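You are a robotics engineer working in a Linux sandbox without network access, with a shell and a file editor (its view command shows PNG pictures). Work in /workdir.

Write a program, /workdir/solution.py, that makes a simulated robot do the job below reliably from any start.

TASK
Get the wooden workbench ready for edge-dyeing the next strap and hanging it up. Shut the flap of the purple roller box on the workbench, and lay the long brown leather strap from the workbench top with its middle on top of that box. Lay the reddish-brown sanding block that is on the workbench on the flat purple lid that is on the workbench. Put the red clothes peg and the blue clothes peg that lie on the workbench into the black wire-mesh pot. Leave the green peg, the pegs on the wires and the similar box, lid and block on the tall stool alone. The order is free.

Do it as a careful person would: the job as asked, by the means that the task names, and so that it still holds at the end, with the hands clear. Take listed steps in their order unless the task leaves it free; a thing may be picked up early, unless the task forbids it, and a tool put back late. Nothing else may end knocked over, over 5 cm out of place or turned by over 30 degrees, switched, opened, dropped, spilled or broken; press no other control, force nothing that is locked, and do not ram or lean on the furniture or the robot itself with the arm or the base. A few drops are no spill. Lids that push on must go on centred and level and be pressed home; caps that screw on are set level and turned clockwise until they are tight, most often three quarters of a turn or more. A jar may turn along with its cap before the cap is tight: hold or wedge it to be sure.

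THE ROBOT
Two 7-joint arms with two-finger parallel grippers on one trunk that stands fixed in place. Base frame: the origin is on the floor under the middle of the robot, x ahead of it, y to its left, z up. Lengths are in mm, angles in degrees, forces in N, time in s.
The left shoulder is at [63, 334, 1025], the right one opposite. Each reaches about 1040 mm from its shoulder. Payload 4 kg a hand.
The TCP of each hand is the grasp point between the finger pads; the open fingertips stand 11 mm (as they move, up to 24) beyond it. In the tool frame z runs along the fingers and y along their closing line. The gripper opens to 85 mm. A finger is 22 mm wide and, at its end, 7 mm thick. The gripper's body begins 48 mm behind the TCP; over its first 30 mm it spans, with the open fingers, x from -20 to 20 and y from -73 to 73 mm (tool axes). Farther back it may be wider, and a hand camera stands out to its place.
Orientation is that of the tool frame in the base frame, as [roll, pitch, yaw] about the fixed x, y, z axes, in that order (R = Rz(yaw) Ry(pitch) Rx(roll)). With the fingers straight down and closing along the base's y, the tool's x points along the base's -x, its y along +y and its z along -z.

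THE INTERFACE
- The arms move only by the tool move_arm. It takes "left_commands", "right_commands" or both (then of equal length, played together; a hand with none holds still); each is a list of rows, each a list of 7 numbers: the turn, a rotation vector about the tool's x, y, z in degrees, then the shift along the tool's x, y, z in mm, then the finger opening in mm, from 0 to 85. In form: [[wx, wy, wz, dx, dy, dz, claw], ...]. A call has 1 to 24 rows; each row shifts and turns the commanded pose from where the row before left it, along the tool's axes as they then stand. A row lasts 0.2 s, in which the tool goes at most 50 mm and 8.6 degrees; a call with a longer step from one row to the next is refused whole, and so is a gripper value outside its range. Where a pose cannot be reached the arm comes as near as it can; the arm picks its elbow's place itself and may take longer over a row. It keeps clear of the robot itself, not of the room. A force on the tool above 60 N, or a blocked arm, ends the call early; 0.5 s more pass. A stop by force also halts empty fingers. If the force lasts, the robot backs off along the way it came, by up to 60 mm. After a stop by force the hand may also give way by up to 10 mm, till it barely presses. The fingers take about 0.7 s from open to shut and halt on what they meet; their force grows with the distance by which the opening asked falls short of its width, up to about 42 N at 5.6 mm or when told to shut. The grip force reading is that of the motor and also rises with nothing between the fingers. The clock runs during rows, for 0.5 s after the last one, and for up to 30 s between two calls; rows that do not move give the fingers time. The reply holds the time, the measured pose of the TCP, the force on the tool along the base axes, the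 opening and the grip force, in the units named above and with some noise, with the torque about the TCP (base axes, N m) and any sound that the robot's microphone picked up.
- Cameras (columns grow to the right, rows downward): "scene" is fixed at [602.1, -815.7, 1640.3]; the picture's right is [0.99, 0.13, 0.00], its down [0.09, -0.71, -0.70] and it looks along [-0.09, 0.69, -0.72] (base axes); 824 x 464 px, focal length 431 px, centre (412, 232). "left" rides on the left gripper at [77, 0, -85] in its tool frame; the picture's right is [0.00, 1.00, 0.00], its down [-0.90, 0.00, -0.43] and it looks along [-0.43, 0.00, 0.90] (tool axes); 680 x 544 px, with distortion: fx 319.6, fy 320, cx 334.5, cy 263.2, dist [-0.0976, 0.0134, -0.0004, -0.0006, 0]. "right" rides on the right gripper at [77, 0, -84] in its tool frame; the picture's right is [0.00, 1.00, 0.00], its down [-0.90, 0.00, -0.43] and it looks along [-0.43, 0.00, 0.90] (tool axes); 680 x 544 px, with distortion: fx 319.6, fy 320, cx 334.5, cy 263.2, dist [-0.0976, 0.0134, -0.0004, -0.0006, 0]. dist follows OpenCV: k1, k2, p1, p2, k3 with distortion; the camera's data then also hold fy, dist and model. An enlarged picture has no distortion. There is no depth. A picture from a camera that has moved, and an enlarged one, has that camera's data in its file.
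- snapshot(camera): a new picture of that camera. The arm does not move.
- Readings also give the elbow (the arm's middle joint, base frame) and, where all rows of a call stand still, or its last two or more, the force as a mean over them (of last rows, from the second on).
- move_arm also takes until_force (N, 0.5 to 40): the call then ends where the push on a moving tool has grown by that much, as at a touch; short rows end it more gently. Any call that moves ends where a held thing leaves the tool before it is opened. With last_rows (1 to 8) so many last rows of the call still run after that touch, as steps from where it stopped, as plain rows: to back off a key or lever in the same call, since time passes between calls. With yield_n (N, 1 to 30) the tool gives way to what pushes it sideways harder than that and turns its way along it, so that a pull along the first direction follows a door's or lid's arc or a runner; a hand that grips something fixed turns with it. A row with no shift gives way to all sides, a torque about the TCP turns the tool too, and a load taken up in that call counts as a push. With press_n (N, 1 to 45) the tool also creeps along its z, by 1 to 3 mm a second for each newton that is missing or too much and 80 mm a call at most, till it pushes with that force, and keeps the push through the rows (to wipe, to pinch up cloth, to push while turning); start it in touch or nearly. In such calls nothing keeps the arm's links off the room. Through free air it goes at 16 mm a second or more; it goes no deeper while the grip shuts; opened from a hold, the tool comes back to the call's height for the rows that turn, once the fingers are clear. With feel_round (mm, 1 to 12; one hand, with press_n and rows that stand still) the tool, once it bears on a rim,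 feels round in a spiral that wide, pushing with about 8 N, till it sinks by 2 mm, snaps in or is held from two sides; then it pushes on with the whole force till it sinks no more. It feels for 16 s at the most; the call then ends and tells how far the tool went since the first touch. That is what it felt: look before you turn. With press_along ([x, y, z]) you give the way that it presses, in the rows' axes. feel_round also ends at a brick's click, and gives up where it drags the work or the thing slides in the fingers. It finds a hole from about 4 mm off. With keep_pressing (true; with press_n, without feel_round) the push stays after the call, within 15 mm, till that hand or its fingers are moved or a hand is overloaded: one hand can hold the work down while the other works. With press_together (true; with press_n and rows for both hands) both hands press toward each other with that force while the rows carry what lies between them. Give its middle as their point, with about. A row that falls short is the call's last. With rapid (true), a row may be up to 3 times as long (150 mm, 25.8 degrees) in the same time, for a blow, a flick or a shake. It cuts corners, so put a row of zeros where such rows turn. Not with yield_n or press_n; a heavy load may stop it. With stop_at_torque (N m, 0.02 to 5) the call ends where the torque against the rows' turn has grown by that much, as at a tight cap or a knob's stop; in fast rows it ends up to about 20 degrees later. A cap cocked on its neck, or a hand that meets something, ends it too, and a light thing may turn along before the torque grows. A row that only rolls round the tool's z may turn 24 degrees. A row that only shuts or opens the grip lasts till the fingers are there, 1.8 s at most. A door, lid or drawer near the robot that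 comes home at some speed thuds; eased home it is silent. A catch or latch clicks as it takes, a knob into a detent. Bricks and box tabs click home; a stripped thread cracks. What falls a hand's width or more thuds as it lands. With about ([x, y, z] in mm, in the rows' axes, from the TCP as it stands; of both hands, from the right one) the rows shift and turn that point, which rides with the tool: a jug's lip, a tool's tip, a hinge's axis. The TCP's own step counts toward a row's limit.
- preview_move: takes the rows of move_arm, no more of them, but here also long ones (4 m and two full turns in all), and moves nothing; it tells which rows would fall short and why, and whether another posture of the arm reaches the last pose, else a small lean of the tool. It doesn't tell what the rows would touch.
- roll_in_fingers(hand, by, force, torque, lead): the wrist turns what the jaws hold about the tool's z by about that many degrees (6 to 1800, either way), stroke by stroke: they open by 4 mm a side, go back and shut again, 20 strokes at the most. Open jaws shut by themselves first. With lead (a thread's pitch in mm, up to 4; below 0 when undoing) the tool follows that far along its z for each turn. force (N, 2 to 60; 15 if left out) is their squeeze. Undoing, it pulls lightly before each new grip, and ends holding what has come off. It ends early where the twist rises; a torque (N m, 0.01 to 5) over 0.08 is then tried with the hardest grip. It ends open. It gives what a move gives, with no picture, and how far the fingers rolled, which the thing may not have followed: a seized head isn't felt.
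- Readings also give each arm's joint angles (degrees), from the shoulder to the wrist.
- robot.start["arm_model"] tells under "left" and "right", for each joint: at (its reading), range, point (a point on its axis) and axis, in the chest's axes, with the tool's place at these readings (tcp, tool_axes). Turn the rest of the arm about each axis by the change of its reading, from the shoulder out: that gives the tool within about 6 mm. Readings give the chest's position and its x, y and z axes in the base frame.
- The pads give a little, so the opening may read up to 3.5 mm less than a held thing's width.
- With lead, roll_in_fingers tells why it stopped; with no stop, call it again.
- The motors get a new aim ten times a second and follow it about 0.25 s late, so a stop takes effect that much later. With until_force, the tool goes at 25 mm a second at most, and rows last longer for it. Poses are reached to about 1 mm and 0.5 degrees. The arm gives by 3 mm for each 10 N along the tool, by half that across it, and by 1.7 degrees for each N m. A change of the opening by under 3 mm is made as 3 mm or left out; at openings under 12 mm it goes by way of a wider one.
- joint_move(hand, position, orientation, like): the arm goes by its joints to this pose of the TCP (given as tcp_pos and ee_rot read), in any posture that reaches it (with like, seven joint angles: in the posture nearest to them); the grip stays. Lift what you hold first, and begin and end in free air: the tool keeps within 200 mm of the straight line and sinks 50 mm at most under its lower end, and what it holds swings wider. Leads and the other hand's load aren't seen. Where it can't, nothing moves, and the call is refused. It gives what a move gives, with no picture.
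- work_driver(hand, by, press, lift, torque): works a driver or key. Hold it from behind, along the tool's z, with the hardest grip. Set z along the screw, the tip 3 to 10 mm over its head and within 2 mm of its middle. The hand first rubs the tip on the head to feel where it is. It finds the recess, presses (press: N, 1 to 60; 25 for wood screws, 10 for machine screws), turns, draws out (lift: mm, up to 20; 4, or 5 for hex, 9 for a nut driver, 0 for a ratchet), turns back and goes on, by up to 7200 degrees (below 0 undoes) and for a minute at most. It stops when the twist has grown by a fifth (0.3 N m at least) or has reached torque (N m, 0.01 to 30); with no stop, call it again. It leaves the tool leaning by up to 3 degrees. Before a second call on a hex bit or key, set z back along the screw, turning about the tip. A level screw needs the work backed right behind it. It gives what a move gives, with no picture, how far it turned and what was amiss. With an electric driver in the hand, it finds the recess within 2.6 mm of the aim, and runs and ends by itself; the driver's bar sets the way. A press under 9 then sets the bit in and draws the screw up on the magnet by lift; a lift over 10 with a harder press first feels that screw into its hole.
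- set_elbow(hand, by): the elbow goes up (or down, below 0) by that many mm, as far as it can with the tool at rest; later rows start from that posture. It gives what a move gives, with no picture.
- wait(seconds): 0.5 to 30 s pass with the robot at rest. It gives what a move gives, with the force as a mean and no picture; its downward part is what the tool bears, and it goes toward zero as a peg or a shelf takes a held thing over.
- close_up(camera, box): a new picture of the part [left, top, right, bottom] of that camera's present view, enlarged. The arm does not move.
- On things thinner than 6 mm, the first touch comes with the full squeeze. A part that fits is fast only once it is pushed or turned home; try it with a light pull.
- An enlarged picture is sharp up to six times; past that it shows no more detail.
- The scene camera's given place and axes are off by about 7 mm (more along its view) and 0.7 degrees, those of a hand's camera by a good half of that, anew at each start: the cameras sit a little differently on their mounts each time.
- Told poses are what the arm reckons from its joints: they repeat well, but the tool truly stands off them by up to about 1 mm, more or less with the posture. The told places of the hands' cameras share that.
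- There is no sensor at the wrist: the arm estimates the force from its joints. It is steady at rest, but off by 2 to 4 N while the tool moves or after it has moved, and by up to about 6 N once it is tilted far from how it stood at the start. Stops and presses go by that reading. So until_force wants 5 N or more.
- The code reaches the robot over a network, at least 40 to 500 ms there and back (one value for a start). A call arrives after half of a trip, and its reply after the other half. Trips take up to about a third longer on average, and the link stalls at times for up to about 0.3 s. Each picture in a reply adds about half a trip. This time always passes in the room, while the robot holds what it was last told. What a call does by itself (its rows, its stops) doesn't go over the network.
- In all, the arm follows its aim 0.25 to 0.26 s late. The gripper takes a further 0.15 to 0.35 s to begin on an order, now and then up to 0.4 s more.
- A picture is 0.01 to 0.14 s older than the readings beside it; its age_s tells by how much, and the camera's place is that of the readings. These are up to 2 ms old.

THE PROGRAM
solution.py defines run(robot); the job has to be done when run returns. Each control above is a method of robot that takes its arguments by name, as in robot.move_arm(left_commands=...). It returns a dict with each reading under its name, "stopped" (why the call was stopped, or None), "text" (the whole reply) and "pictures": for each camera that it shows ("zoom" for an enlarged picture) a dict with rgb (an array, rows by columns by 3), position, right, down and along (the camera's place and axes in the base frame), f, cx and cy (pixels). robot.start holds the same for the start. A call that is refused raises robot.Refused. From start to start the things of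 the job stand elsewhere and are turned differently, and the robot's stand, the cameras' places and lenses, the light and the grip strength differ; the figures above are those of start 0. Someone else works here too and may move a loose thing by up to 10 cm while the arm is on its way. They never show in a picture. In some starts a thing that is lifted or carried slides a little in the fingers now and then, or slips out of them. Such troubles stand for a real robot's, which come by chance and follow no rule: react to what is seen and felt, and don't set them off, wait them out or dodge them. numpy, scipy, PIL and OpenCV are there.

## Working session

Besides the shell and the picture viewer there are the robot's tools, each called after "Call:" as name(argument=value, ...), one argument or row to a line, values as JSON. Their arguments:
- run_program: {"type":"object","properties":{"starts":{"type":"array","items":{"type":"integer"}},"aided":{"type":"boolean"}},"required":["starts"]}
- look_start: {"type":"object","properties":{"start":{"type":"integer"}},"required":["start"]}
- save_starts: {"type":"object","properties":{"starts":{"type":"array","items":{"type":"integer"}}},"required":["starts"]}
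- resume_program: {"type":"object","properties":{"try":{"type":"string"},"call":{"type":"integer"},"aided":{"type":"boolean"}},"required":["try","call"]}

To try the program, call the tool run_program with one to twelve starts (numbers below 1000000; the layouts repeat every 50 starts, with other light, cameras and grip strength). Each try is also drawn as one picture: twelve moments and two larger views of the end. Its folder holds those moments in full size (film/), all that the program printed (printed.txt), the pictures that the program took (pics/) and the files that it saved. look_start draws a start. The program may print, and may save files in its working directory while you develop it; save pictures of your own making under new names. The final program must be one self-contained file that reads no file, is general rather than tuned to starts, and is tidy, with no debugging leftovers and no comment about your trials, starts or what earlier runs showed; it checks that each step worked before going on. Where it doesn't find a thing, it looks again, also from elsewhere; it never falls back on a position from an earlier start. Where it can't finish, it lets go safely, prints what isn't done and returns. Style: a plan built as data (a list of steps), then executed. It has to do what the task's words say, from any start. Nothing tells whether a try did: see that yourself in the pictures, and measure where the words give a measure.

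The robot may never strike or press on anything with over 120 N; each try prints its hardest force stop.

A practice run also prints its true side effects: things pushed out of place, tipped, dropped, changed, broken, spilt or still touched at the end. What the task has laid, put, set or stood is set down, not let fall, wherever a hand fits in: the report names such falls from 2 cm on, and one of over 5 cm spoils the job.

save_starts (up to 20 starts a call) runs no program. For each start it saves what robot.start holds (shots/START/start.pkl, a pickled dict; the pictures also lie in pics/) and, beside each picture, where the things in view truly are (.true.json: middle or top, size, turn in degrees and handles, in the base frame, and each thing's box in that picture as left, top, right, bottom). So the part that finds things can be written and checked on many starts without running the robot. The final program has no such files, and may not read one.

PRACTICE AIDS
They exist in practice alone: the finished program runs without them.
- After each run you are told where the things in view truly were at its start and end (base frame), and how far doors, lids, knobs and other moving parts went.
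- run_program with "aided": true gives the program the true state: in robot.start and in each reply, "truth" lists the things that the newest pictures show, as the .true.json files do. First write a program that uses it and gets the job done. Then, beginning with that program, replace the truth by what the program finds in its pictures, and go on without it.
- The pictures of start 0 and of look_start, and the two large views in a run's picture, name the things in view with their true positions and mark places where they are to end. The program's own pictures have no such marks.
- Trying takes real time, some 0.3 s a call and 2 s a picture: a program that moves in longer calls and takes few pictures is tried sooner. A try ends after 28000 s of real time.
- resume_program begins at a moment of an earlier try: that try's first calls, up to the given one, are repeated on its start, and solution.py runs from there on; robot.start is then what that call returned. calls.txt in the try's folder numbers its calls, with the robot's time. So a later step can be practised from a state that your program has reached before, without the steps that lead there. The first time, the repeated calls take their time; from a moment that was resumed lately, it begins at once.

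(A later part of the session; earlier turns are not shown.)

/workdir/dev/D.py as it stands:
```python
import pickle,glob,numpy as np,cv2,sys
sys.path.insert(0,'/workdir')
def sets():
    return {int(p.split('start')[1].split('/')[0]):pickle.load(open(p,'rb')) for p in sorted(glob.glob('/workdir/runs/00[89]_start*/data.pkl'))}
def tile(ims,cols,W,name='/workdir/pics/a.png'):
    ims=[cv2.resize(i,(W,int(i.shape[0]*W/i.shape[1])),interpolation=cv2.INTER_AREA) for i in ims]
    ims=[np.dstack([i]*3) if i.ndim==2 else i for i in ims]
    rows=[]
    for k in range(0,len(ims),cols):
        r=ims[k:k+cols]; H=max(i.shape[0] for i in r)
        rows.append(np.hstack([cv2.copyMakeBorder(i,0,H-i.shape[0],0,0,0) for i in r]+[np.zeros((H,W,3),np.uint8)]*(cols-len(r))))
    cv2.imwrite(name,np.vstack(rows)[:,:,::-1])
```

Call:
run_program(
  starts=[20,21,22,23,24,25,26,27,28,29],
)

```text
start 20: the program ran to its end; ended at 322 s after 161 calls; force stops 0; side effects: none; picture: runs/022_start20/film.png
truly, at the start (base frame, mm): sanding block middle [671.0, 193.0, 808.0], turned -25.0 degrees; roller box lid middle [647.0, 23.0, 810.0], turned -177.0 degrees; clothes peg middle [790.0, -229.0, 806.0], turned -44.0 degrees; pen pot middle [683.0, -361.0, 849.0], turned -53.0 degrees; clothes peg middle [790.0, -349.0, 806.0], turned -45.0 degrees; roller box flap middle [702.0, -149.0, 858.0], turned to 115.0 degrees (shut 0.0, open 115.0); 19 mm leather strap middle [886.0, 35.0, 801.0], its own corners [[870.0, -121.0, 801.0], [904.0, -405.0, 801.0], [904.0, 475.0, 801.0], [885.0, 475.0, 801.0]], 100% lying open; roller box middle [645.0, -119.0, 816.0], turned 159.0 degrees; dye roller middle [623.0, -112.0, 821.0], turned to -0.0 degrees (shut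 0.0, open 360.0)
truly, at the end (base frame, mm): sanding block middle [646.0, 22.0, 828.0], turned -148.0 degrees; roller box lid middle [647.0, 23.0, 810.0], turned -177.0 degrees; clothes peg middle [674.0, -368.0, 820.0], turned -48.0 degrees; pen pot middle [683.0, -361.0, 849.0], turned -53.0 degrees; clothes peg middle [693.0, -354.0, 810.0], turned 86.0 degrees; roller box flap middle [666.0, -134.0, 831.0], turned to -0.0 degrees (shut 0.0, open 115.0); 19 mm leather strap middle [628.0, -119.0, 813.0], its own corners [[597.0, -267.0, 801.0], [633.0, -550.0, 801.0], [707.0, 301.0, 801.0], [689.0, 305.0, 801.0]], 100% lying open; roller box middle [646.0, -119.0, 816.0], turned 159.0 degrees; peg jaw middle [671.0, -372.0, 819.0], turned to -0.0 degrees (shut 0.0, open 27.0); peg jaw middle [698.0, -352.0, 810.0], turned to -0.0 degrees (shut 0.0, open 27.0)
truly, parts that move: roller box flap turns from 0 (shut) to 115 (open) degrees: 115 at the start, -0 to 115 on the way, -0 at the end; dye roller turns from 0 (shut) to 360 (open) degrees: -0 at the start, -0 to 0.3 on the way, 0 at the end; peg jaw turns from 0 (shut) to 27 (open) degrees: -0 at the start, -0 to -0 on the way, -0 at the end; peg jaw turns from 0 (shut) to 27 (open) degrees: -0 at the start, -0 to -0 on the way, -0 at the end; peg jaw turns from 0 (shut) to 27 (open) degrees: -0 at the start, -0 to -0 on the way, -0 at the end; desk fan vanes turns from 0 (shut) to 180 (open) degrees: 0 at the start, 0 to 0 on the way, 0 at the end; peg jaw turns from 0 (shut) to 27 (open) degrees: -0 at the start, -0 to -0 on the way, -0 at the end; peg jaw turns from 0 (shut) to 27 (open) degrees: -0 at the start, -0 to -0 on the way, -0 at the end
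all steps are done

start 21: the program ran to its end; ended at 300 s after 163 calls; force stops 0; side effects: none; picture: runs/022_start21/film.png
truly, at the start (base frame, mm): sanding block middle [679.0, 559.0, 808.0], turned -10.0 degrees; roller box lid middle [622.0, 421.0, 810.0], turned 61.0 degrees; clothes peg middle [740.0, -129.0, 806.0], turned -43.0 degrees; pen pot middle [611.0, -151.0, 849.0], turned -169.0 degrees; clothes peg middle [740.0, -249.0, 806.0], turned -44.0 degrees; roller box flap middle [559.0, 22.0, 858.0], turned to 115.0 degrees (shut 0.0, open 115.0); 19 mm leather strap middle [836.0, 135.0, 801.0], its own corners [[820.0, -21.0, 801.0], [854.0, -305.0, 801.0], [854.0, 575.0, 801.0], [835.0, 575.0, 801.0]], 100% lying open; roller box middle [602.0, 71.0, 816.0], turned 55.0 degrees
truly, at the end (base frame, mm): sanding block middle [625.0, 420.0, 828.0], turned 62.0 degrees; roller box lid middle [622.0, 421.0, 810.0], turned 61.0 degrees; clothes peg middle [612.0, -153.0, 823.0], turned 13.0 degrees; pen pot middle [611.0, -151.0, 849.0], turned -169.0 degrees; clothes peg middle [611.0, -152.0, 810.0], turned 26.0 degrees; roller box flap middle [582.0, 56.0, 831.0], turned to -0.0 degrees (shut 0.0, open 115.0); 19 mm leather strap middle [642.0, 63.0, 813.0], its own corners [[656.0, -86.0, 801.0], [733.0, -361.0, 801.0], [577.0, 479.0, 803.0], [558.0, 475.0, 801.0]], 100% lying open; roller box middle [602.0, 71.0, 816.0], turned 55.0 degrees
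truly, parts that move: roller box flap turns from 0 (shut) to 115 (open) degrees: 115 at the start, -0 to 115 on the way, -0 at the end; dye roller turns from 0 (shut) to 360 (open) degrees: -0 at the start, -0.3 to 8.5 on the way, 8.5 at the end; peg jaw turns from 0 (shut) to 27 (open) degrees: -0 at the start, -0 to -0 on the way, -0 at the end; peg jaw turns from 0 (shut) to 27 (open) degrees: -0 at the start, -0 to -0 on the way, -0 at the end; desk fan vanes turns from 0 (shut) to 180 (open) degrees: 0 at the start, 0 to 0 on the way, 0 at the end; peg jaw turns from 0 (shut) to 27 (open) degrees: -0 at the start, -0 to -0 on the way, -0 at the end; peg jaw turns from 0 (shut) to 27 (open) degrees: -0 at the start, -0 to -0 on the way, -0 at the end; peg jaw turns from 0 (shut) to 27 (open) degrees: -0 at the start, -0 to -0 on the way, -0 at the end
all steps are done

start 22: the program ran to its end; ended at 1551 s after 1245 calls; force stops 0; side effects: none; picture: runs/022_start22/film.png
truly, at the start (base frame, mm): sanding block middle [693.0, 489.0, 808.0], turned 60.0 degrees; roller box lid middle [695.0, 78.0, 810.0], turned -150.0 degrees; clothes peg middle [740.0, -179.0, 806.0], turned -43.0 degrees; pen pot middle [640.0, -315.0, 849.0], turned 157.0 degrees; clothes peg middle [740.0, -299.0, 806.0], turned -45.0 degrees; roller box flap middle [582.0, -131.0, 858.0], turned to 115.0 degrees (shut 0.0, open 115.0); 19 mm leather strap middle [836.0, 85.0, 801.0], its own corners [[820.0, -71.0, 801.0], [854.0, -355.0, 801.0], [854.0, 525.0, 801.0], [835.0, 525.0, 801.0]], 100% lying open; roller box middle [597.0, -68.0, 816.0], turned 83.0 degrees; dye roller middle [599.0, -45.0, 821.0], turned to -0.0 degrees (shut 0.0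, open 360.0)
truly, at the end (base frame, mm): sanding block middle [698.0, 78.0, 828.0], turned 30.0 degrees; roller box lid middle [695.0, 78.0, 810.0], turned -150.0 degrees; clothes peg middle [740.0, -179.0, 806.0], turned -43.0 degrees; pen pot middle [640.0, -315.0, 849.0], turned 157.0 degrees; clothes peg middle [740.0, -299.0, 806.0], turned -45.0 degrees; roller box flap middle [582.0, -131.0, 858.0], turned to 115.0 degrees (shut 0.0, open 115.0); 19 mm leather strap middle [836.0, 85.0, 801.0], its own corners [[820.0, -71.0, 801.0], [854.0, -355.0, 801.0], [854.0, 525.0, 801.0], [835.0, 525.0, 801.0]], 100% lying open; roller box middle [597.0, -68.0, 816.0], turned 83.0 degrees
truly, parts that move: roller box flap turns from 0 (shut) to 115 (open) degrees: 115 at the start, 115 to 115 on the way, 115 at the end; dye roller turns from 0 (shut) to 360 (open) degrees: -0 at the start, -0 to -0 on the way, -0 at the end; peg jaw turns from 0 (shut) to 27 (open) degrees: -0 at the start, -0 to -0 on the way, -0 at the end; peg jaw turns from 0 (shut) to 27 (open) degrees: -0 at the start, -0 to -0 on the way, -0 at the end; peg jaw turns from 0 (shut) to 27 (open) degrees: -0 at the start, -0 to -0 on the way, -0 at the end; buckle prong turns from 0 (shut) to 170 (open) degrees: -0 at the start, -0 to -0 on the way, -0 at the end; buckle prong turns from 0 (shut) to 170 (open) degrees: -0 at the start, -0 to -0 on the way, -0 at the end
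 box
put the red peg into the pot: not found: pot, red peg
put the red peg into the pot: not found: pot, red peg
put the red peg into the pot: not found: pot, red peg
put the red peg into the pot: not found: pot, red peg
put the blue peg into the pot: not found: blue peg, pot
put the blue peg into the pot: not found: blue peg, pot
put the blue peg into the pot: not found: blue peg, pot
put the blue peg into the pot: not found: blue peg, pot
lay the strap across the roller box: not found: box
lay the strap across the roller box: not found: box
lay the strap across the roller box: not found: box
lay the strap across the roller box: not found: box
shut the flap of the roller box: not found: box
shut the flap of the roller box: not found: box
shut the flap of the roller box: not found: box
shut the flap of the roller box: not found: box
put the red peg into the pot: not found: pot, red peg
put the red peg into the pot: not found: pot, red peg
put the red peg into the pot: not found: pot, red peg
put the red peg into the pot: not found: pot, red peg
put the blue peg into the pot: not found: blue peg, pot
put the blue peg into the pot: not found: blue peg, pot
put the blue peg into the pot: not found: blue peg, pot
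put the blue peg into the pot: not found: blue peg, pot
lay the strap across the roller box: not found: box
lay the strap across the roller box: not found: box
lay the strap across the roller box: not found: box
lay the strap across the roller box: not found: box
shut the flap of the roller box: not found: box
shut the flap of the roller box: not found: box
shut the flap of the roller box: not found: box
shut the flap of the roller box: not found: box
put the red peg into the pot: not found: pot, red peg
put the red peg into the pot: not found: pot, red peg
put the red peg into the pot: not found: pot, red peg
put the red peg into the pot: not found: pot, red peg
put the blue peg into the pot: not found: blue peg, pot
put the blue peg into the pot: not found: blue peg, pot
put the blue peg into the pot: not found: blue peg, pot
put the blue peg into the pot: not found: blue peg, pot
lay the strap across the roller box: not found: box
lay the strap across the roller box: not found: box
lay the strap across the roller box: not found: box
lay the strap across the roller box: not found: box
not done: shut the flap of the roller box
not done: put the red peg into the pot
not done: put the blue peg into the pot
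not done: lay the strap across the roller box

start 23: the program ran to its end; ended at 582 s after 347 calls; force stops 0; side effects: none; picture: runs/022_start23/film.png
truly, at the start (base frame, mm): sanding block middle [736.0, 341.0, 808.0], turned 84.0 degrees; roller box lid middle [646.0, 91.0, 810.0], turned -136.0 degrees; clothes peg middle [740.0, -229.0, 806.0], turned -43.0 degrees; pen pot middle [578.0, -486.0, 849.0], turned -98.0 degrees; clothes peg middle [740.0, -349.0, 806.0], turned -45.0 degrees; roller box flap middle [649.0, -282.0, 858.0], turned to 115.0 degrees (shut 0.0, open 115.0); 19 mm leather strap middle [836.0, 35.0, 801.0], its own corners [[820.0, -121.0, 801.0], [854.0, -405.0, 801.0], [854.0, 475.0, 801.0], [835.0, 475.0, 801.0]], 100% lying open; roller box middle [657.0, -218.0, 816.0], turned 90.0 degrees; dye roller middle [656.0, -195.0, 821.0], turned to -0.0 degrees (shut 0.0, open 360.0)
truly, at the end (base frame, mm): sanding block middle [645.0, 93.0, 828.0], turned 44.0 degrees; roller box lid middle [646.0, 91.0, 810.0], turned -136.0 degrees; clothes peg middle [570.0, -492.0, 819.0], turned 1.0 degrees; pen pot middle [578.0, -486.0, 849.0], turned -98.0 degrees; clothes peg middle [588.0, -485.0, 810.0], turned -164.0 degrees; roller box flap middle [650.0, -242.0, 831.0], turned to -0.0 degrees (shut 0.0, open 115.0); 19 mm leather strap middle [672.0, -202.0, 816.0], its own corners [[671.0, -350.0, 805.0], [729.0, -630.0, 800.0], [640.0, 217.0, 801.0], [621.0, 213.0, 801.0]], 100% lying open; roller box middle [658.0, -218.0, 816.0], turned 90.0 degrees; peg jaw middle [566.0, -496.0, 821.0], turned to -0.0 degrees (shut 0.0, open 27.0); peg jaw middle [594.0, -486.0, 810.0], turned to -0.0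 degrees (shut 0.0, open 27.0)
truly, parts that move: roller box flap turns from 0 (shut) to 115 (open) degrees: 115 at the start, -0 to 115 on the way, -0 at the end; dye roller turns from 0 (shut) to 360 (open) degrees: -0 at the start, -13.6 to -0 on the way, -13.6 at the end; peg jaw turns from 0 (shut) to 27 (open) degrees: -0 at the start, -0 to -0 on the way, -0 at the end; peg jaw turns from 0 (shut) to 27 (open) degrees: -0 at the start, -0 to -0 on the way, -0 at the end; peg jaw turns from 0 (shut) to 27 (open) degrees: -0 at the start, -0 to -0 on the way, -0 at the end; buckle prong turns from 0 (shut) to 170 (open) degrees: -0 at the start, -0 to -0 on the way, -0 at the end; peg jaw turns from 0 (shut) to 27 (open) degrees: -0 at the start, -0 to -0 on the way, -0 at the end; peg jaw turns from 0 (shut) to 27 (open) degrees: -0 at the start, -0 to -0 on the way, -0 at the end
put the blue peg into the pot: the fingers came down on something beside the blue peg
put the blue peg into the pot: the fingers came down on something beside the blue peg
put the blue peg into the pot: the fingers came down on something beside the blue peg
put the blue peg into the pot: the fingers came down on something beside the blue peg
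put the blue peg into the pot: the fingers came down on something beside the blue peg
put the blue peg into the pot: the fingers came down on something beside the blue peg
put the blue peg into the pot: the fingers came down on something beside the blue peg
put the blue peg into the pot: the fingers came down on something beside the blue peg
put the blue peg into the pot: the fingers came down on something beside the blue peg
put the blue peg into the pot: the fingers came down on something beside the blue peg
all steps are done

start 24: the program ran to its end; ended at 320 s after 164 calls; force stops 0; side effects: none; picture: runs/022_start24/film.png
truly, at the start (base frame, mm): sanding block middle [697.0, 388.0, 808.0], turned -120.0 degrees; roller box lid middle [664.0, 80.0, 810.0], turned 56.0 degrees; clothes peg middle [690.0, -229.0, 806.0], turned -44.0 degrees; pen pot middle [632.0, -468.0, 849.0], turned -6.0 degrees; clothes peg middle [690.0, -349.0, 806.0], turned -44.0 degrees; roller box flap middle [529.0, -242.0, 858.0], turned to 115.0 degrees (shut 0.0, open 115.0); 19 mm leather strap middle [786.0, 35.0, 801.0], its own corners [[770.0, -121.0, 801.0], [804.0, -405.0, 801.0], [804.0, 475.0, 801.0], [785.0, 475.0, 801.0]], 100% lying open; roller box middle [552.0, -181.0, 816.0], turned 76.0 degrees; dye roller middle [557.0, -158.0, 821.0], turned to -0.0 degrees (shut 0.0, open 360.0)
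truly, at the end (base frame, mm): sanding block middle [664.0, 78.0, 828.0], turned -124.0 degrees; roller box lid middle [664.0, 80.0, 810.0], turned 56.0 degrees; clothes peg middle [641.0, -469.0, 818.0], turned -176.0 degrees; pen pot middle [632.0, -468.0, 849.0], turned -5.0 degrees; clothes peg middle [625.0, -469.0, 810.0], turned -175.0 degrees; roller box flap middle [539.0, -202.0, 831.0], turned to -0.0 degrees (shut 0.0, open 115.0); 19 mm leather strap middle [561.0, -163.0, 809.0], its own corners [[542.0, -313.0, 806.0], [562.0, -598.0, 801.0], [589.0, 272.0, 802.0], [570.0, 272.0, 802.0]], 100% lying open; roller box middle [552.0, -181.0, 816.0], turned 76.0 degrees; peg jaw middle [630.0, -470.0, 810.0], turned to -0.0 degrees (shut 0.0, open 27.0); peg jaw middle [644.0, -470.0, 815.0], turned to -0.0 degrees (shut 0.0, open 27.0)
truly, parts that move: roller box flap turns from 0 (shut) to 115 (open) degrees: 115 at the start, -0 to 115 on the way, -0 at the end; dye roller turns from 0 (shut) to 360 (open) degrees: -0 at the start, -0.1 to 5.3 on the way, 5.3 at the end; peg jaw turns from 0 (shut) to 27 (open) degrees: -0 at the start, -0 to -0 on the way, -0 at the end; peg jaw turns from 0 (shut) to 27 (open) degrees: -0 at the start, -0 to -0 on the way, -0 at the end; peg jaw turns from 0 (shut) to 27 (open) degrees: -0 at the start, -0 to -0 on the way, -0 at the end; buckle prong turns from 0 (shut) to 170 (open) degrees: -0 at the start, -0 to -0 on the way, -0 at the end; peg jaw turns from 0 (shut) to 27 (open) degrees: -0 at the start, -0 to -0 on the way, -0 at the end; buckle prong turns from 0 (shut) to 170 (open) degrees: -0 at the start, -0 to -0 on the way, -0 at the end
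all steps are done

start 25: the program ran to its end; ended at 354 s after 163 calls; force stops 0; side effects: none; picture: runs/022_start25/film.png
truly, at the start (base frame, mm): sanding block middle [766.0, 230.0, 808.0], turned 40.0 degrees; roller box lid middle [735.0, 99.0, 810.0], turned -169.0 degrees; clothes peg middle [790.0, -179.0, 806.0], turned -44.0 degrees; pen pot middle [664.0, -295.0, 849.0], turned -102.0 degrees; clothes peg middle [790.0, -299.0, 806.0], turned -44.0 degrees; roller box flap middle [680.0, -104.0, 858.0], turned to 115.0 degrees (shut 0.0, open 115.0); 19 mm leather strap middle [886.0, 85.0, 801.0], its own corners [[870.0, -71.0, 801.0], [904.0, -355.0, 801.0], [904.0, 525.0, 801.0], [885.0, 525.0, 801.0]], 100% lying open; roller box middle [689.0, -40.0, 816.0], turned 89.0 degrees
truly, at the end (base frame, mm): sanding block middle [734.0, 98.0, 828.0], turned 11.0 degrees; roller box lid middle [735.0, 99.0, 810.0], turned -169.0 degrees; clothes peg middle [673.0, -294.0, 818.0], turned -177.0 degrees; pen pot middle [664.0, -295.0, 849.0], turned -102.0 degrees; clothes peg middle [657.0, -297.0, 810.0], turned 171.0 degrees; roller box flap middle [681.0, -64.0, 831.0], turned to -0.0 degrees (shut 0.0, open 115.0); 19 mm leather strap middle [706.0, -25.0, 814.0], its own corners [[722.0, -175.0, 804.0], [796.0, -451.0, 801.0], [636.0, 403.0, 802.0], [618.0, 399.0, 802.0]], 100% lying open; roller box middle [689.0, -40.0, 816.0], turned 89.0 degrees; peg jaw middle [662.0, -299.0, 810.0], turned to -0.0 degrees (shut 0.0, open 27.0); peg jaw middle [677.0, -295.0, 814.0], turned to -0.0 degrees (shut 0.0, open 27.0)
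truly, parts that move: roller box flap turns from 0 (shut) to 115 (open) degrees: 115 at the start, -0 to 115 on the way, -0 at the end; peg jaw turns from 0 (shut) to 27 (open) degrees: -0 at the start, -0 to -0 on the way, -0 at the end; peg jaw turns from 0 (shut) to 27 (open) degrees: -0 at the start, -0 to -0 on the way, -0 at the end; dye roller turns from 0 (shut) to 360 (open) degrees: -0 at the start, -0 to 0.3 on the way, 0.3 at the end; peg jaw turns from 0 (shut) to 27 (open) degrees: -0 at the start, -0 to -0 on the way, -0 at the end; desk fan speed dial turns from 0 (shut) to 120 (open) degrees: 0 at the start, 0 to 0 on the way, 0 at the end; peg jaw turns from 0 (shut) to 27 (open) degrees: -0 at the start, -0 to -0 on the way, -0 at the end; peg jaw turns from 0 (shut) to 27 (open) degrees: -0 at the start, -0 to -0 on the way, -0 at the end
all steps are done

start 26: the program ran to its end; ended at 308 s after 167 calls; force stops 0; side effects: none; picture: runs/022_start26/film.png
truly, at the start (base frame, mm): sanding block middle [540.0, 290.0, 808.0], turned 83.0 degrees; roller box lid middle [689.0, 313.0, 810.0], turned -7.0 degrees; clothes peg middle [690.0, -229.0, 806.0], turned -44.0 degrees; pen pot middle [702.0, -460.0, 849.0], turned 82.0 degrees; clothes peg middle [690.0, -349.0, 806.0], turned -45.0 degrees; roller box flap middle [655.0, 76.0, 858.0], turned to 115.0 degrees (shut 0.0, open 115.0); 19 mm leather strap middle [786.0, 35.0, 801.0], its own corners [[770.0, -121.0, 801.0], [804.0, -405.0, 801.0], [804.0, 475.0, 801.0], [785.0, 475.0, 801.0]], 100% lying open; roller box middle [627.0, 18.0, 816.0], turned -109.0 degrees; dye roller middle [620.0, -4.0, 821.0], turned to -0.0 degrees (shut 0.0, open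 360.0)
truly, at the end (base frame, mm): sanding block middle [686.0, 313.0, 828.0], turned -9.0 degrees; roller box lid middle [689.0, 313.0, 810.0], turned -7.0 degrees; clothes peg middle [713.0, -459.0, 819.0], turned -170.0 degrees; pen pot middle [702.0, -460.0, 849.0], turned 82.0 degrees; clothes peg middle [696.0, -461.0, 810.0], turned -170.0 degrees; roller box flap middle [643.0, 38.0, 831.0], turned to -0.0 degrees (shut 0.0, open 115.0); 19 mm leather strap middle [650.0, 22.0, 808.0], its own corners [[683.0, -124.0, 802.0], [784.0, -392.0, 802.0], [521.0, 437.0, 801.0], [503.0, 430.0, 801.0]], 100% lying open; roller box middle [628.0, 18.0, 816.0], turned -109.0 degrees; peg jaw middle [702.0, -462.0, 810.0], turned to -0.0 degrees (shut 0.0, open 27.0); peg jaw middle [711.0, -461.0, 814.0], turned to -0.0 degrees (shut 0.0, open 27.0)
truly, parts that move: roller box flap turns from 0 (shut) to 115 (open) degrees: 115 at the start, -0 to 115 on the way, -0 at the end; dye roller turns from 0 (shut) to 360 (open) degrees: -0 at the start, -0.1 to 5.2 on the way, 5.2 at the end; peg jaw turns from 0 (shut) to 27 (open) degrees: -0 at the start, -0 to -0 on the way, -0 at the end; peg jaw turns from 0 (shut) to 27 (open) degrees: -0 at the start, -0 to -0 on the way, -0 at the end; desk fan vanes turns from 0 (shut) to 180 (open) degrees: 0 at the start, 0 to 0 on the way, 0 at the end; peg jaw turns from 0 (shut) to 27 (open) degrees: -0 at the start, -0 to -0 on the way, -0 at the end; peg jaw turns from 0 (shut) to 27 (open) degrees: -0 at the start, -0 to -0 on the way, -0 at the end; buckle prong turns from 0 (shut) to 170 (open) degrees: -0 at the start, -0 to -0 on the way, -0 at the end
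all steps are done

start 27: the program ran to its end; ended at 1967 s after 1240 calls; force stops 0; side effects: none; picture: runs/022_start27/film.png
truly, at the start (base frame, mm): sanding block middle [689.0, 143.0, 808.0], turned 162.0 degrees; roller box lid middle [607.0, 336.0, 810.0], turned 122.0 degrees; clothes peg middle [690.0, -129.0, 806.0], turned -44.0 degrees; pen pot middle [510.0, -120.0, 849.0], turned -132.0 degrees; clothes peg middle [690.0, -249.0, 806.0], turned -44.0 degrees; roller box flap middle [572.0, 65.0, 858.0], turned to 115.0 degrees (shut 0.0, open 115.0); 19 mm leather strap middle [786.0, 135.0, 801.0], its own corners [[770.0, -21.0, 801.0], [804.0, -305.0, 801.0], [804.0, 575.0, 801.0], [785.0, 575.0, 801.0]], 100% lying open; roller box middle [522.0, 24.0, 816.0], turned -134.0 degrees; dye roller middle [507.0, 7.0, 821.0], turned to -0.0 degrees (shut 0.0, open 360.0); peg jaw middle [695.0, -130.0, 806.0], turned to -0.0 degrees (shut 0.0, open 27.0); peg jaw middle [695.0, -250.0, 806.0], turned to -0.0 degrees (shut 0.0, open 27.0)
truly, at the end (base frame, mm): sanding block middle [607.0, 336.0, 828.0], turned 122.0 degrees; roller box lid middle [607.0, 336.0, 810.0], turned 122.0 degrees; clothes peg middle [690.0, -129.0, 806.0], turned -44.0 degrees; pen pot middle [510.0, -120.0, 849.0], turned -132.0 degrees; clothes peg middle [690.0, -249.0, 806.0], turned -44.0 degrees; roller box flap middle [572.0, 65.0, 858.0], turned to 115.0 degrees (shut 0.0, open 115.0); 19 mm leather strap middle [786.0, 135.0, 801.0], its own corners [[770.0, -21.0, 801.0], [804.0, -305.0, 801.0], [804.0, 575.0, 801.0], [785.0, 575.0, 801.0]], 100% lying open; roller box middle [522.0, 24.0, 816.0], turned -134.0 degrees
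truly, parts that move: roller box flap turns from 0 (shut) to 115 (open) degrees: 115 at the start, 115 to 115 on the way, 115 at the end; dye roller turns from 0 (shut) to 360 (open) degrees: -0 at the start, -0 to -0 on the way, -0 at the end; peg jaw turns from 0 (shut) to 27 (open) degrees: -0 at the start, -0 to -0 on the way, -0 at the end; peg jaw turns from 0 (shut) to 27 (open) degrees: -0 at the start, -0 to -0 on the way, -0 at the end; peg jaw turns from 0 (shut) to 27 (open) degrees: -0 at the start, -0 to -0 on the way, -0 at the end; buckle prong turns from 0 (shut) to 170 (open) degrees: -0 at the start, -0 to -0 on the way, -0 at the end; desk fan speed dial turns from 0 (shut) to 120 (open) degrees: 0 at the start, 0 to 0 on the way, 0 at the end; desk fan vanes turns from 0 (shut) to 180 (open) degrees: 0 at the start, 0 to 0 on the way, 0 at the end
shut the flap of the roller box: not found: box
shut the flap of the roller box: not found: box
shut the flap of the roller box: not found: box
shut the flap of the roller box: not found: box
put the red peg into the pot: not found: pot
put the red peg into the pot: not found: pot
put the red peg into the pot: not found: pot
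put the red peg into the pot: not found: pot
put the blue peg into the pot: not found: pot
put the blue peg into the pot: not found: pot
put the blue peg into the pot: not found: pot
put the blue peg into the pot: not found: pot
lay the strap across the roller box: not found: box
lay the strap across the roller box: not found: box
lay the strap across the roller box: not found: box
lay the strap across the roller box: not found: box
shut the flap of the roller box: not found: box
shut the flap of the roller box: not found: box
shut the flap of the roller box: not found: box
shut the flap of the roller box: not found: box
put the red peg into the pot: not found: pot
put the red peg into the pot: not found: pot
put the red peg into the pot: not found: pot
put the red peg into the pot: not found: pot
put the blue peg into the pot: not found: pot
put the blue peg into the pot: not found: pot
put the blue peg into the pot: not found: pot
put the blue peg into the pot: not found: pot
lay the strap across the roller box: not found: box
lay the strap across the roller box: not found: box
lay the strap across the roller box: not found: box
lay the strap across the roller box: not found: box
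shut the flap of the roller box: not found: box
shut the flap of the roller box: not found: box
shut the flap of the roller box: not found: box
shut the flap of the roller box: not found: box
put the red peg into the pot: not found: pot
put the red peg into the pot: not found: pot
put the red peg into the pot: not found: pot
put the red peg into the pot: not found: pot
put the blue peg into the pot: not found: pot
put the blue peg into the pot: not found: pot
put the blue peg into the pot: not found: pot
put the blue peg into the pot: not found: pot
lay the strap across the roller box: not found: box
lay the strap across the roller box: not found: box
lay the strap across the roller box: not found: box
lay the strap across the roller box: not found: box
not done: shut the flap of the roller box
not done: put the red peg into the pot
not done: put the blue peg into the pot
not done: lay the strap across the roller box

start 28: the program ran to its end; ended at 324 s after 163 calls; force stops 0; side effects: none; picture: runs/022_start28/film.png
truly, at the start (base frame, mm): sanding block middle [644.0, 258.0, 808.0], turned -7.0 degrees; roller box lid middle [705.0, 77.0, 810.0], turned -77.0 degrees; clothes peg middle [790.0, -229.0, 806.0], turned -44.0 degrees; pen pot middle [706.0, -278.0, 849.0], turned 176.0 degrees; clothes peg middle [790.0, -349.0, 806.0], turned -45.0 degrees; roller box flap middle [730.0, -128.0, 858.0], turned to 115.0 degrees (shut 0.0, open 115.0); 19 mm leather strap middle [886.0, 35.0, 801.0], its own corners [[870.0, -121.0, 801.0], [904.0, -405.0, 801.0], [904.0, 475.0, 801.0], [885.0, 475.0, 801.0]], 100% lying open; roller box middle [665.0, -126.0, 816.0], turned -175.0 degrees
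truly, at the end (base frame, mm): sanding block middle [710.0, 73.0, 828.0], turned -79.0 degrees; roller box lid middle [705.0, 77.0, 810.0], turned -77.0 degrees; clothes peg middle [697.0, -285.0, 817.0], turned 19.0 degrees; pen pot middle [706.0, -278.0, 849.0], turned 176.0 degrees; clothes peg middle [716.0, -275.0, 814.0], turned 35.0 degrees; roller box flap middle [693.0, -131.0, 831.0], turned to -0.0 degrees (shut 0.0, open 115.0); 19 mm leather strap middle [661.0, -113.0, 816.0], its own corners [[631.0, -260.0, 803.0], [628.0, -545.0, 801.0], [732.0, 310.0, 801.0], [713.0, 313.0, 801.0]], 100% lying open; roller box middle [668.0, -125.0, 816.0], turned -175.0 degrees
truly, parts that move: roller box flap turns from 0 (shut) to 115 (open) degrees: 115 at the start, -0 to 115 on the way, -0 at the end; dye roller turns from 0 (shut) to 360 (open) degrees: -0 at the start, -20.8 to 0.7 on the way, -20.8 at the end; peg jaw turns from 0 (shut) to 27 (open) degrees: -0 at the start, -0 to -0 on the way, -0 at the end; peg jaw turns from 0 (shut) to 27 (open) degrees: -0 at the start, -0 to -0 on the way, -0 at the end; peg jaw turns from 0 (shut) to 27 (open) degrees: -0 at the start, -0 to -0 on the way, -0 at the end; peg jaw turns from 0 (shut) to 27 (open) degrees: -0 at the start, -0 to -0 on the way, -0 at the end; peg jaw turns from 0 (shut) to 27 (open) degrees: -0 at the start, -0 to -0 on the way, -0 at the end; peg jaw turns from 0 (shut) to 27 (open) degrees: -0 at the start, -0 to -0 on the way, -0 at the end
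all steps are done

start 29: the program ran to its end; ended at 368 s after 172 calls; force stops 0; side effects: none; picture: runs/022_start29/film.png
truly, at the start (base frame, mm): sanding block middle [723.0, 141.0, 808.0], turned 114.0 degrees; roller box lid middle [608.0, -38.0, 810.0], turned 101.0 degrees; clothes peg middle [740.0, -179.0, 806.0], turned -44.0 degrees; pen pot middle [748.0, -424.0, 849.0], turned -7.0 degrees; clothes peg middle [740.0, -299.0, 806.0], turned -45.0 degrees; roller box flap middle [724.0, -93.0, 858.0], turned to 115.0 degrees (shut 0.0, open 115.0); 19 mm leather strap middle [836.0, 85.0, 801.0], its own corners [[820.0, -71.0, 801.0], [854.0, -355.0, 801.0], [854.0, 525.0, 801.0], [835.0, 525.0, 801.0]], 100% lying open; roller box middle [753.0, -35.0, 816.0], turned 70.0 degrees; dye roller middle [760.0, -13.0, 821.0], turned to -0.0 degrees (shut 0.0, open 360.0)
truly, at the end (base frame, mm): sanding block middle [609.0, -39.0, 828.0], turned 101.0 degrees; roller box lid middle [608.0, -38.0, 810.0], turned 101.0 degrees; clothes peg middle [749.0, -426.0, 823.0], turned -151.0 degrees; pen pot middle [748.0, -424.0, 849.0], turned -8.0 degrees; clothes peg middle [747.0, -423.0, 810.0], turned -159.0 degrees; roller box flap middle [738.0, -55.0, 831.0], turned to -0.0 degrees (shut 0.0, open 115.0); 19 mm leather strap middle [755.0, -48.0, 809.0], its own corners [[708.0, -191.0, 801.0], [666.0, -473.0, 801.0], [868.0, 371.0, 801.0], [849.0, 375.0, 801.0]], 100% lying open; roller box middle [753.0, -35.0, 816.0], turned 70.0 degrees; peg jaw middle [754.0, -427.0, 823.0], turned to -0.0 degrees (shut 0.0, open 27.0)
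truly, parts that move: roller box flap turns from 0 (shut) to 115 (open) degrees: 115 at the start, -0 to 115 on the way, -0 at the end; dye roller turns from 0 (shut) to 360 (open) degrees: -0 at the start, -0.3 to 5.6 on the way, 5.6 at the end; peg jaw turns from 0 (shut) to 27 (open) degrees: -0 at the start, -0 to -0 on the way, -0 at the end; peg jaw turns from 0 (shut) to 27 (open) degrees: -0 at the start, -0 to -0 on the way, -0 at the end; peg jaw turns from 0 (shut) to 27 (open) degrees: -0 at the start, -0 to -0 on the way, -0 at the end; desk fan speed dial turns from 0 (shut) to 120 (open) degrees: 0 at the start, 0 to 0 on the way, 0 at the end; desk fan vanes turns from 0 (shut) to 180 (open) degrees: 0 at the start, 0 to 0 on the way, 0 at the end; peg jaw turns from 0 (shut) to 27 (open) degrees: -0 at the start, -0 to -0 on the way, -0 at the end
all steps are done
```

```bash
cd /workdir && ls runs/022_start22/pics | head -14 | tr '\n' ' '; ls runs/022_start22/pics | wc -l; f=$(ls runs/022_start22/pics/*.json | sed -n 4p); cut -c1-600 $f | tr -d ' \n' | cut -c1-600; echo; head -5 runs/022_start22/calls.txt | cut -c1-200; head -3 runs/022_start22/printed.txt; head -3 runs/022_start23/printed.txt; cat dev/V.py | head -30
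```

```text
000_left.json 000_left.png 000_right.json 000_right.png 000_scene.json 000_scene.png 006_left.json 006_left.png 007_right.json 007_right.png 009_left.json 009_left.png 010_right.json 010_right.png 1496
{"position":[595.0,329.9,1197.9],"right":[0.0015,-1.0,-0.0014],"down":[-0.9952,-0.0016,0.0974],"along":[-0.0974,0.0013,-0.9952],"f":319.6,"cx":334.5,"cy":263.2,"fy":320.0,"dist":[-0.0976,0.0134,-0.0004,-0.0006,0],"model":"radial","age_s":0.03}

1 8.1 s joint_move
2 16.4 s joint_move
3 17.1 s move_arm
4 17.2 s snapshot
5 17.4 s snapshot
shut the flap of the roller box: not found: box
shut the flap of the roller box: not found: box
shut the flap of the roller box: not found: box
put the blue peg into the pot: the fingers came down on something beside the blue peg
put the blue peg into the pot: the fingers came down on something beside the blue peg
put the blue peg into the pot: the fingers came down on something beside the blue peg
import sys,glob,json; sys.path.insert(0,'/workdir/dev')
from D import *
for f in sorted(glob.glob('/workdir/parts/[1-4]*.py')): exec(compile(open(f).read(),f,'exec'))
np.set_printoptions(precision=1,suppress=True,linewidth=200)
def pose_of(tcp,rot):
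    p=np.array([*tcp,rot[2],-rot[1],wrap(rot[0]-180)]); p[:3]+=TIP*tool_axes(p)[:,2]; return p
def view(x,m=np.zeros(3)): return View(x['pic'],pose_of(x['tcp'],x['rot']),x['width'],m)
PAL=dict(wood=(90,70,30),grey=(150,150,150),purple=(255,0,255),salmon=(255,160,120),leather=(255,255,0),red=(255,0,0),blue=(0,80,255))
def paint(v):
    o=np.zeros(v.rgb.shape,np.float32)
    for n in PAL:
        c=v.colours[n][...,None]; o=o*(1-c)+c*PAL[n]
    o[v.seen==0]=v.rgb[v.seen==0]*[0.6,1.6,0.6]
    return np.clip(o,0,255).astype(np.uint8)
```

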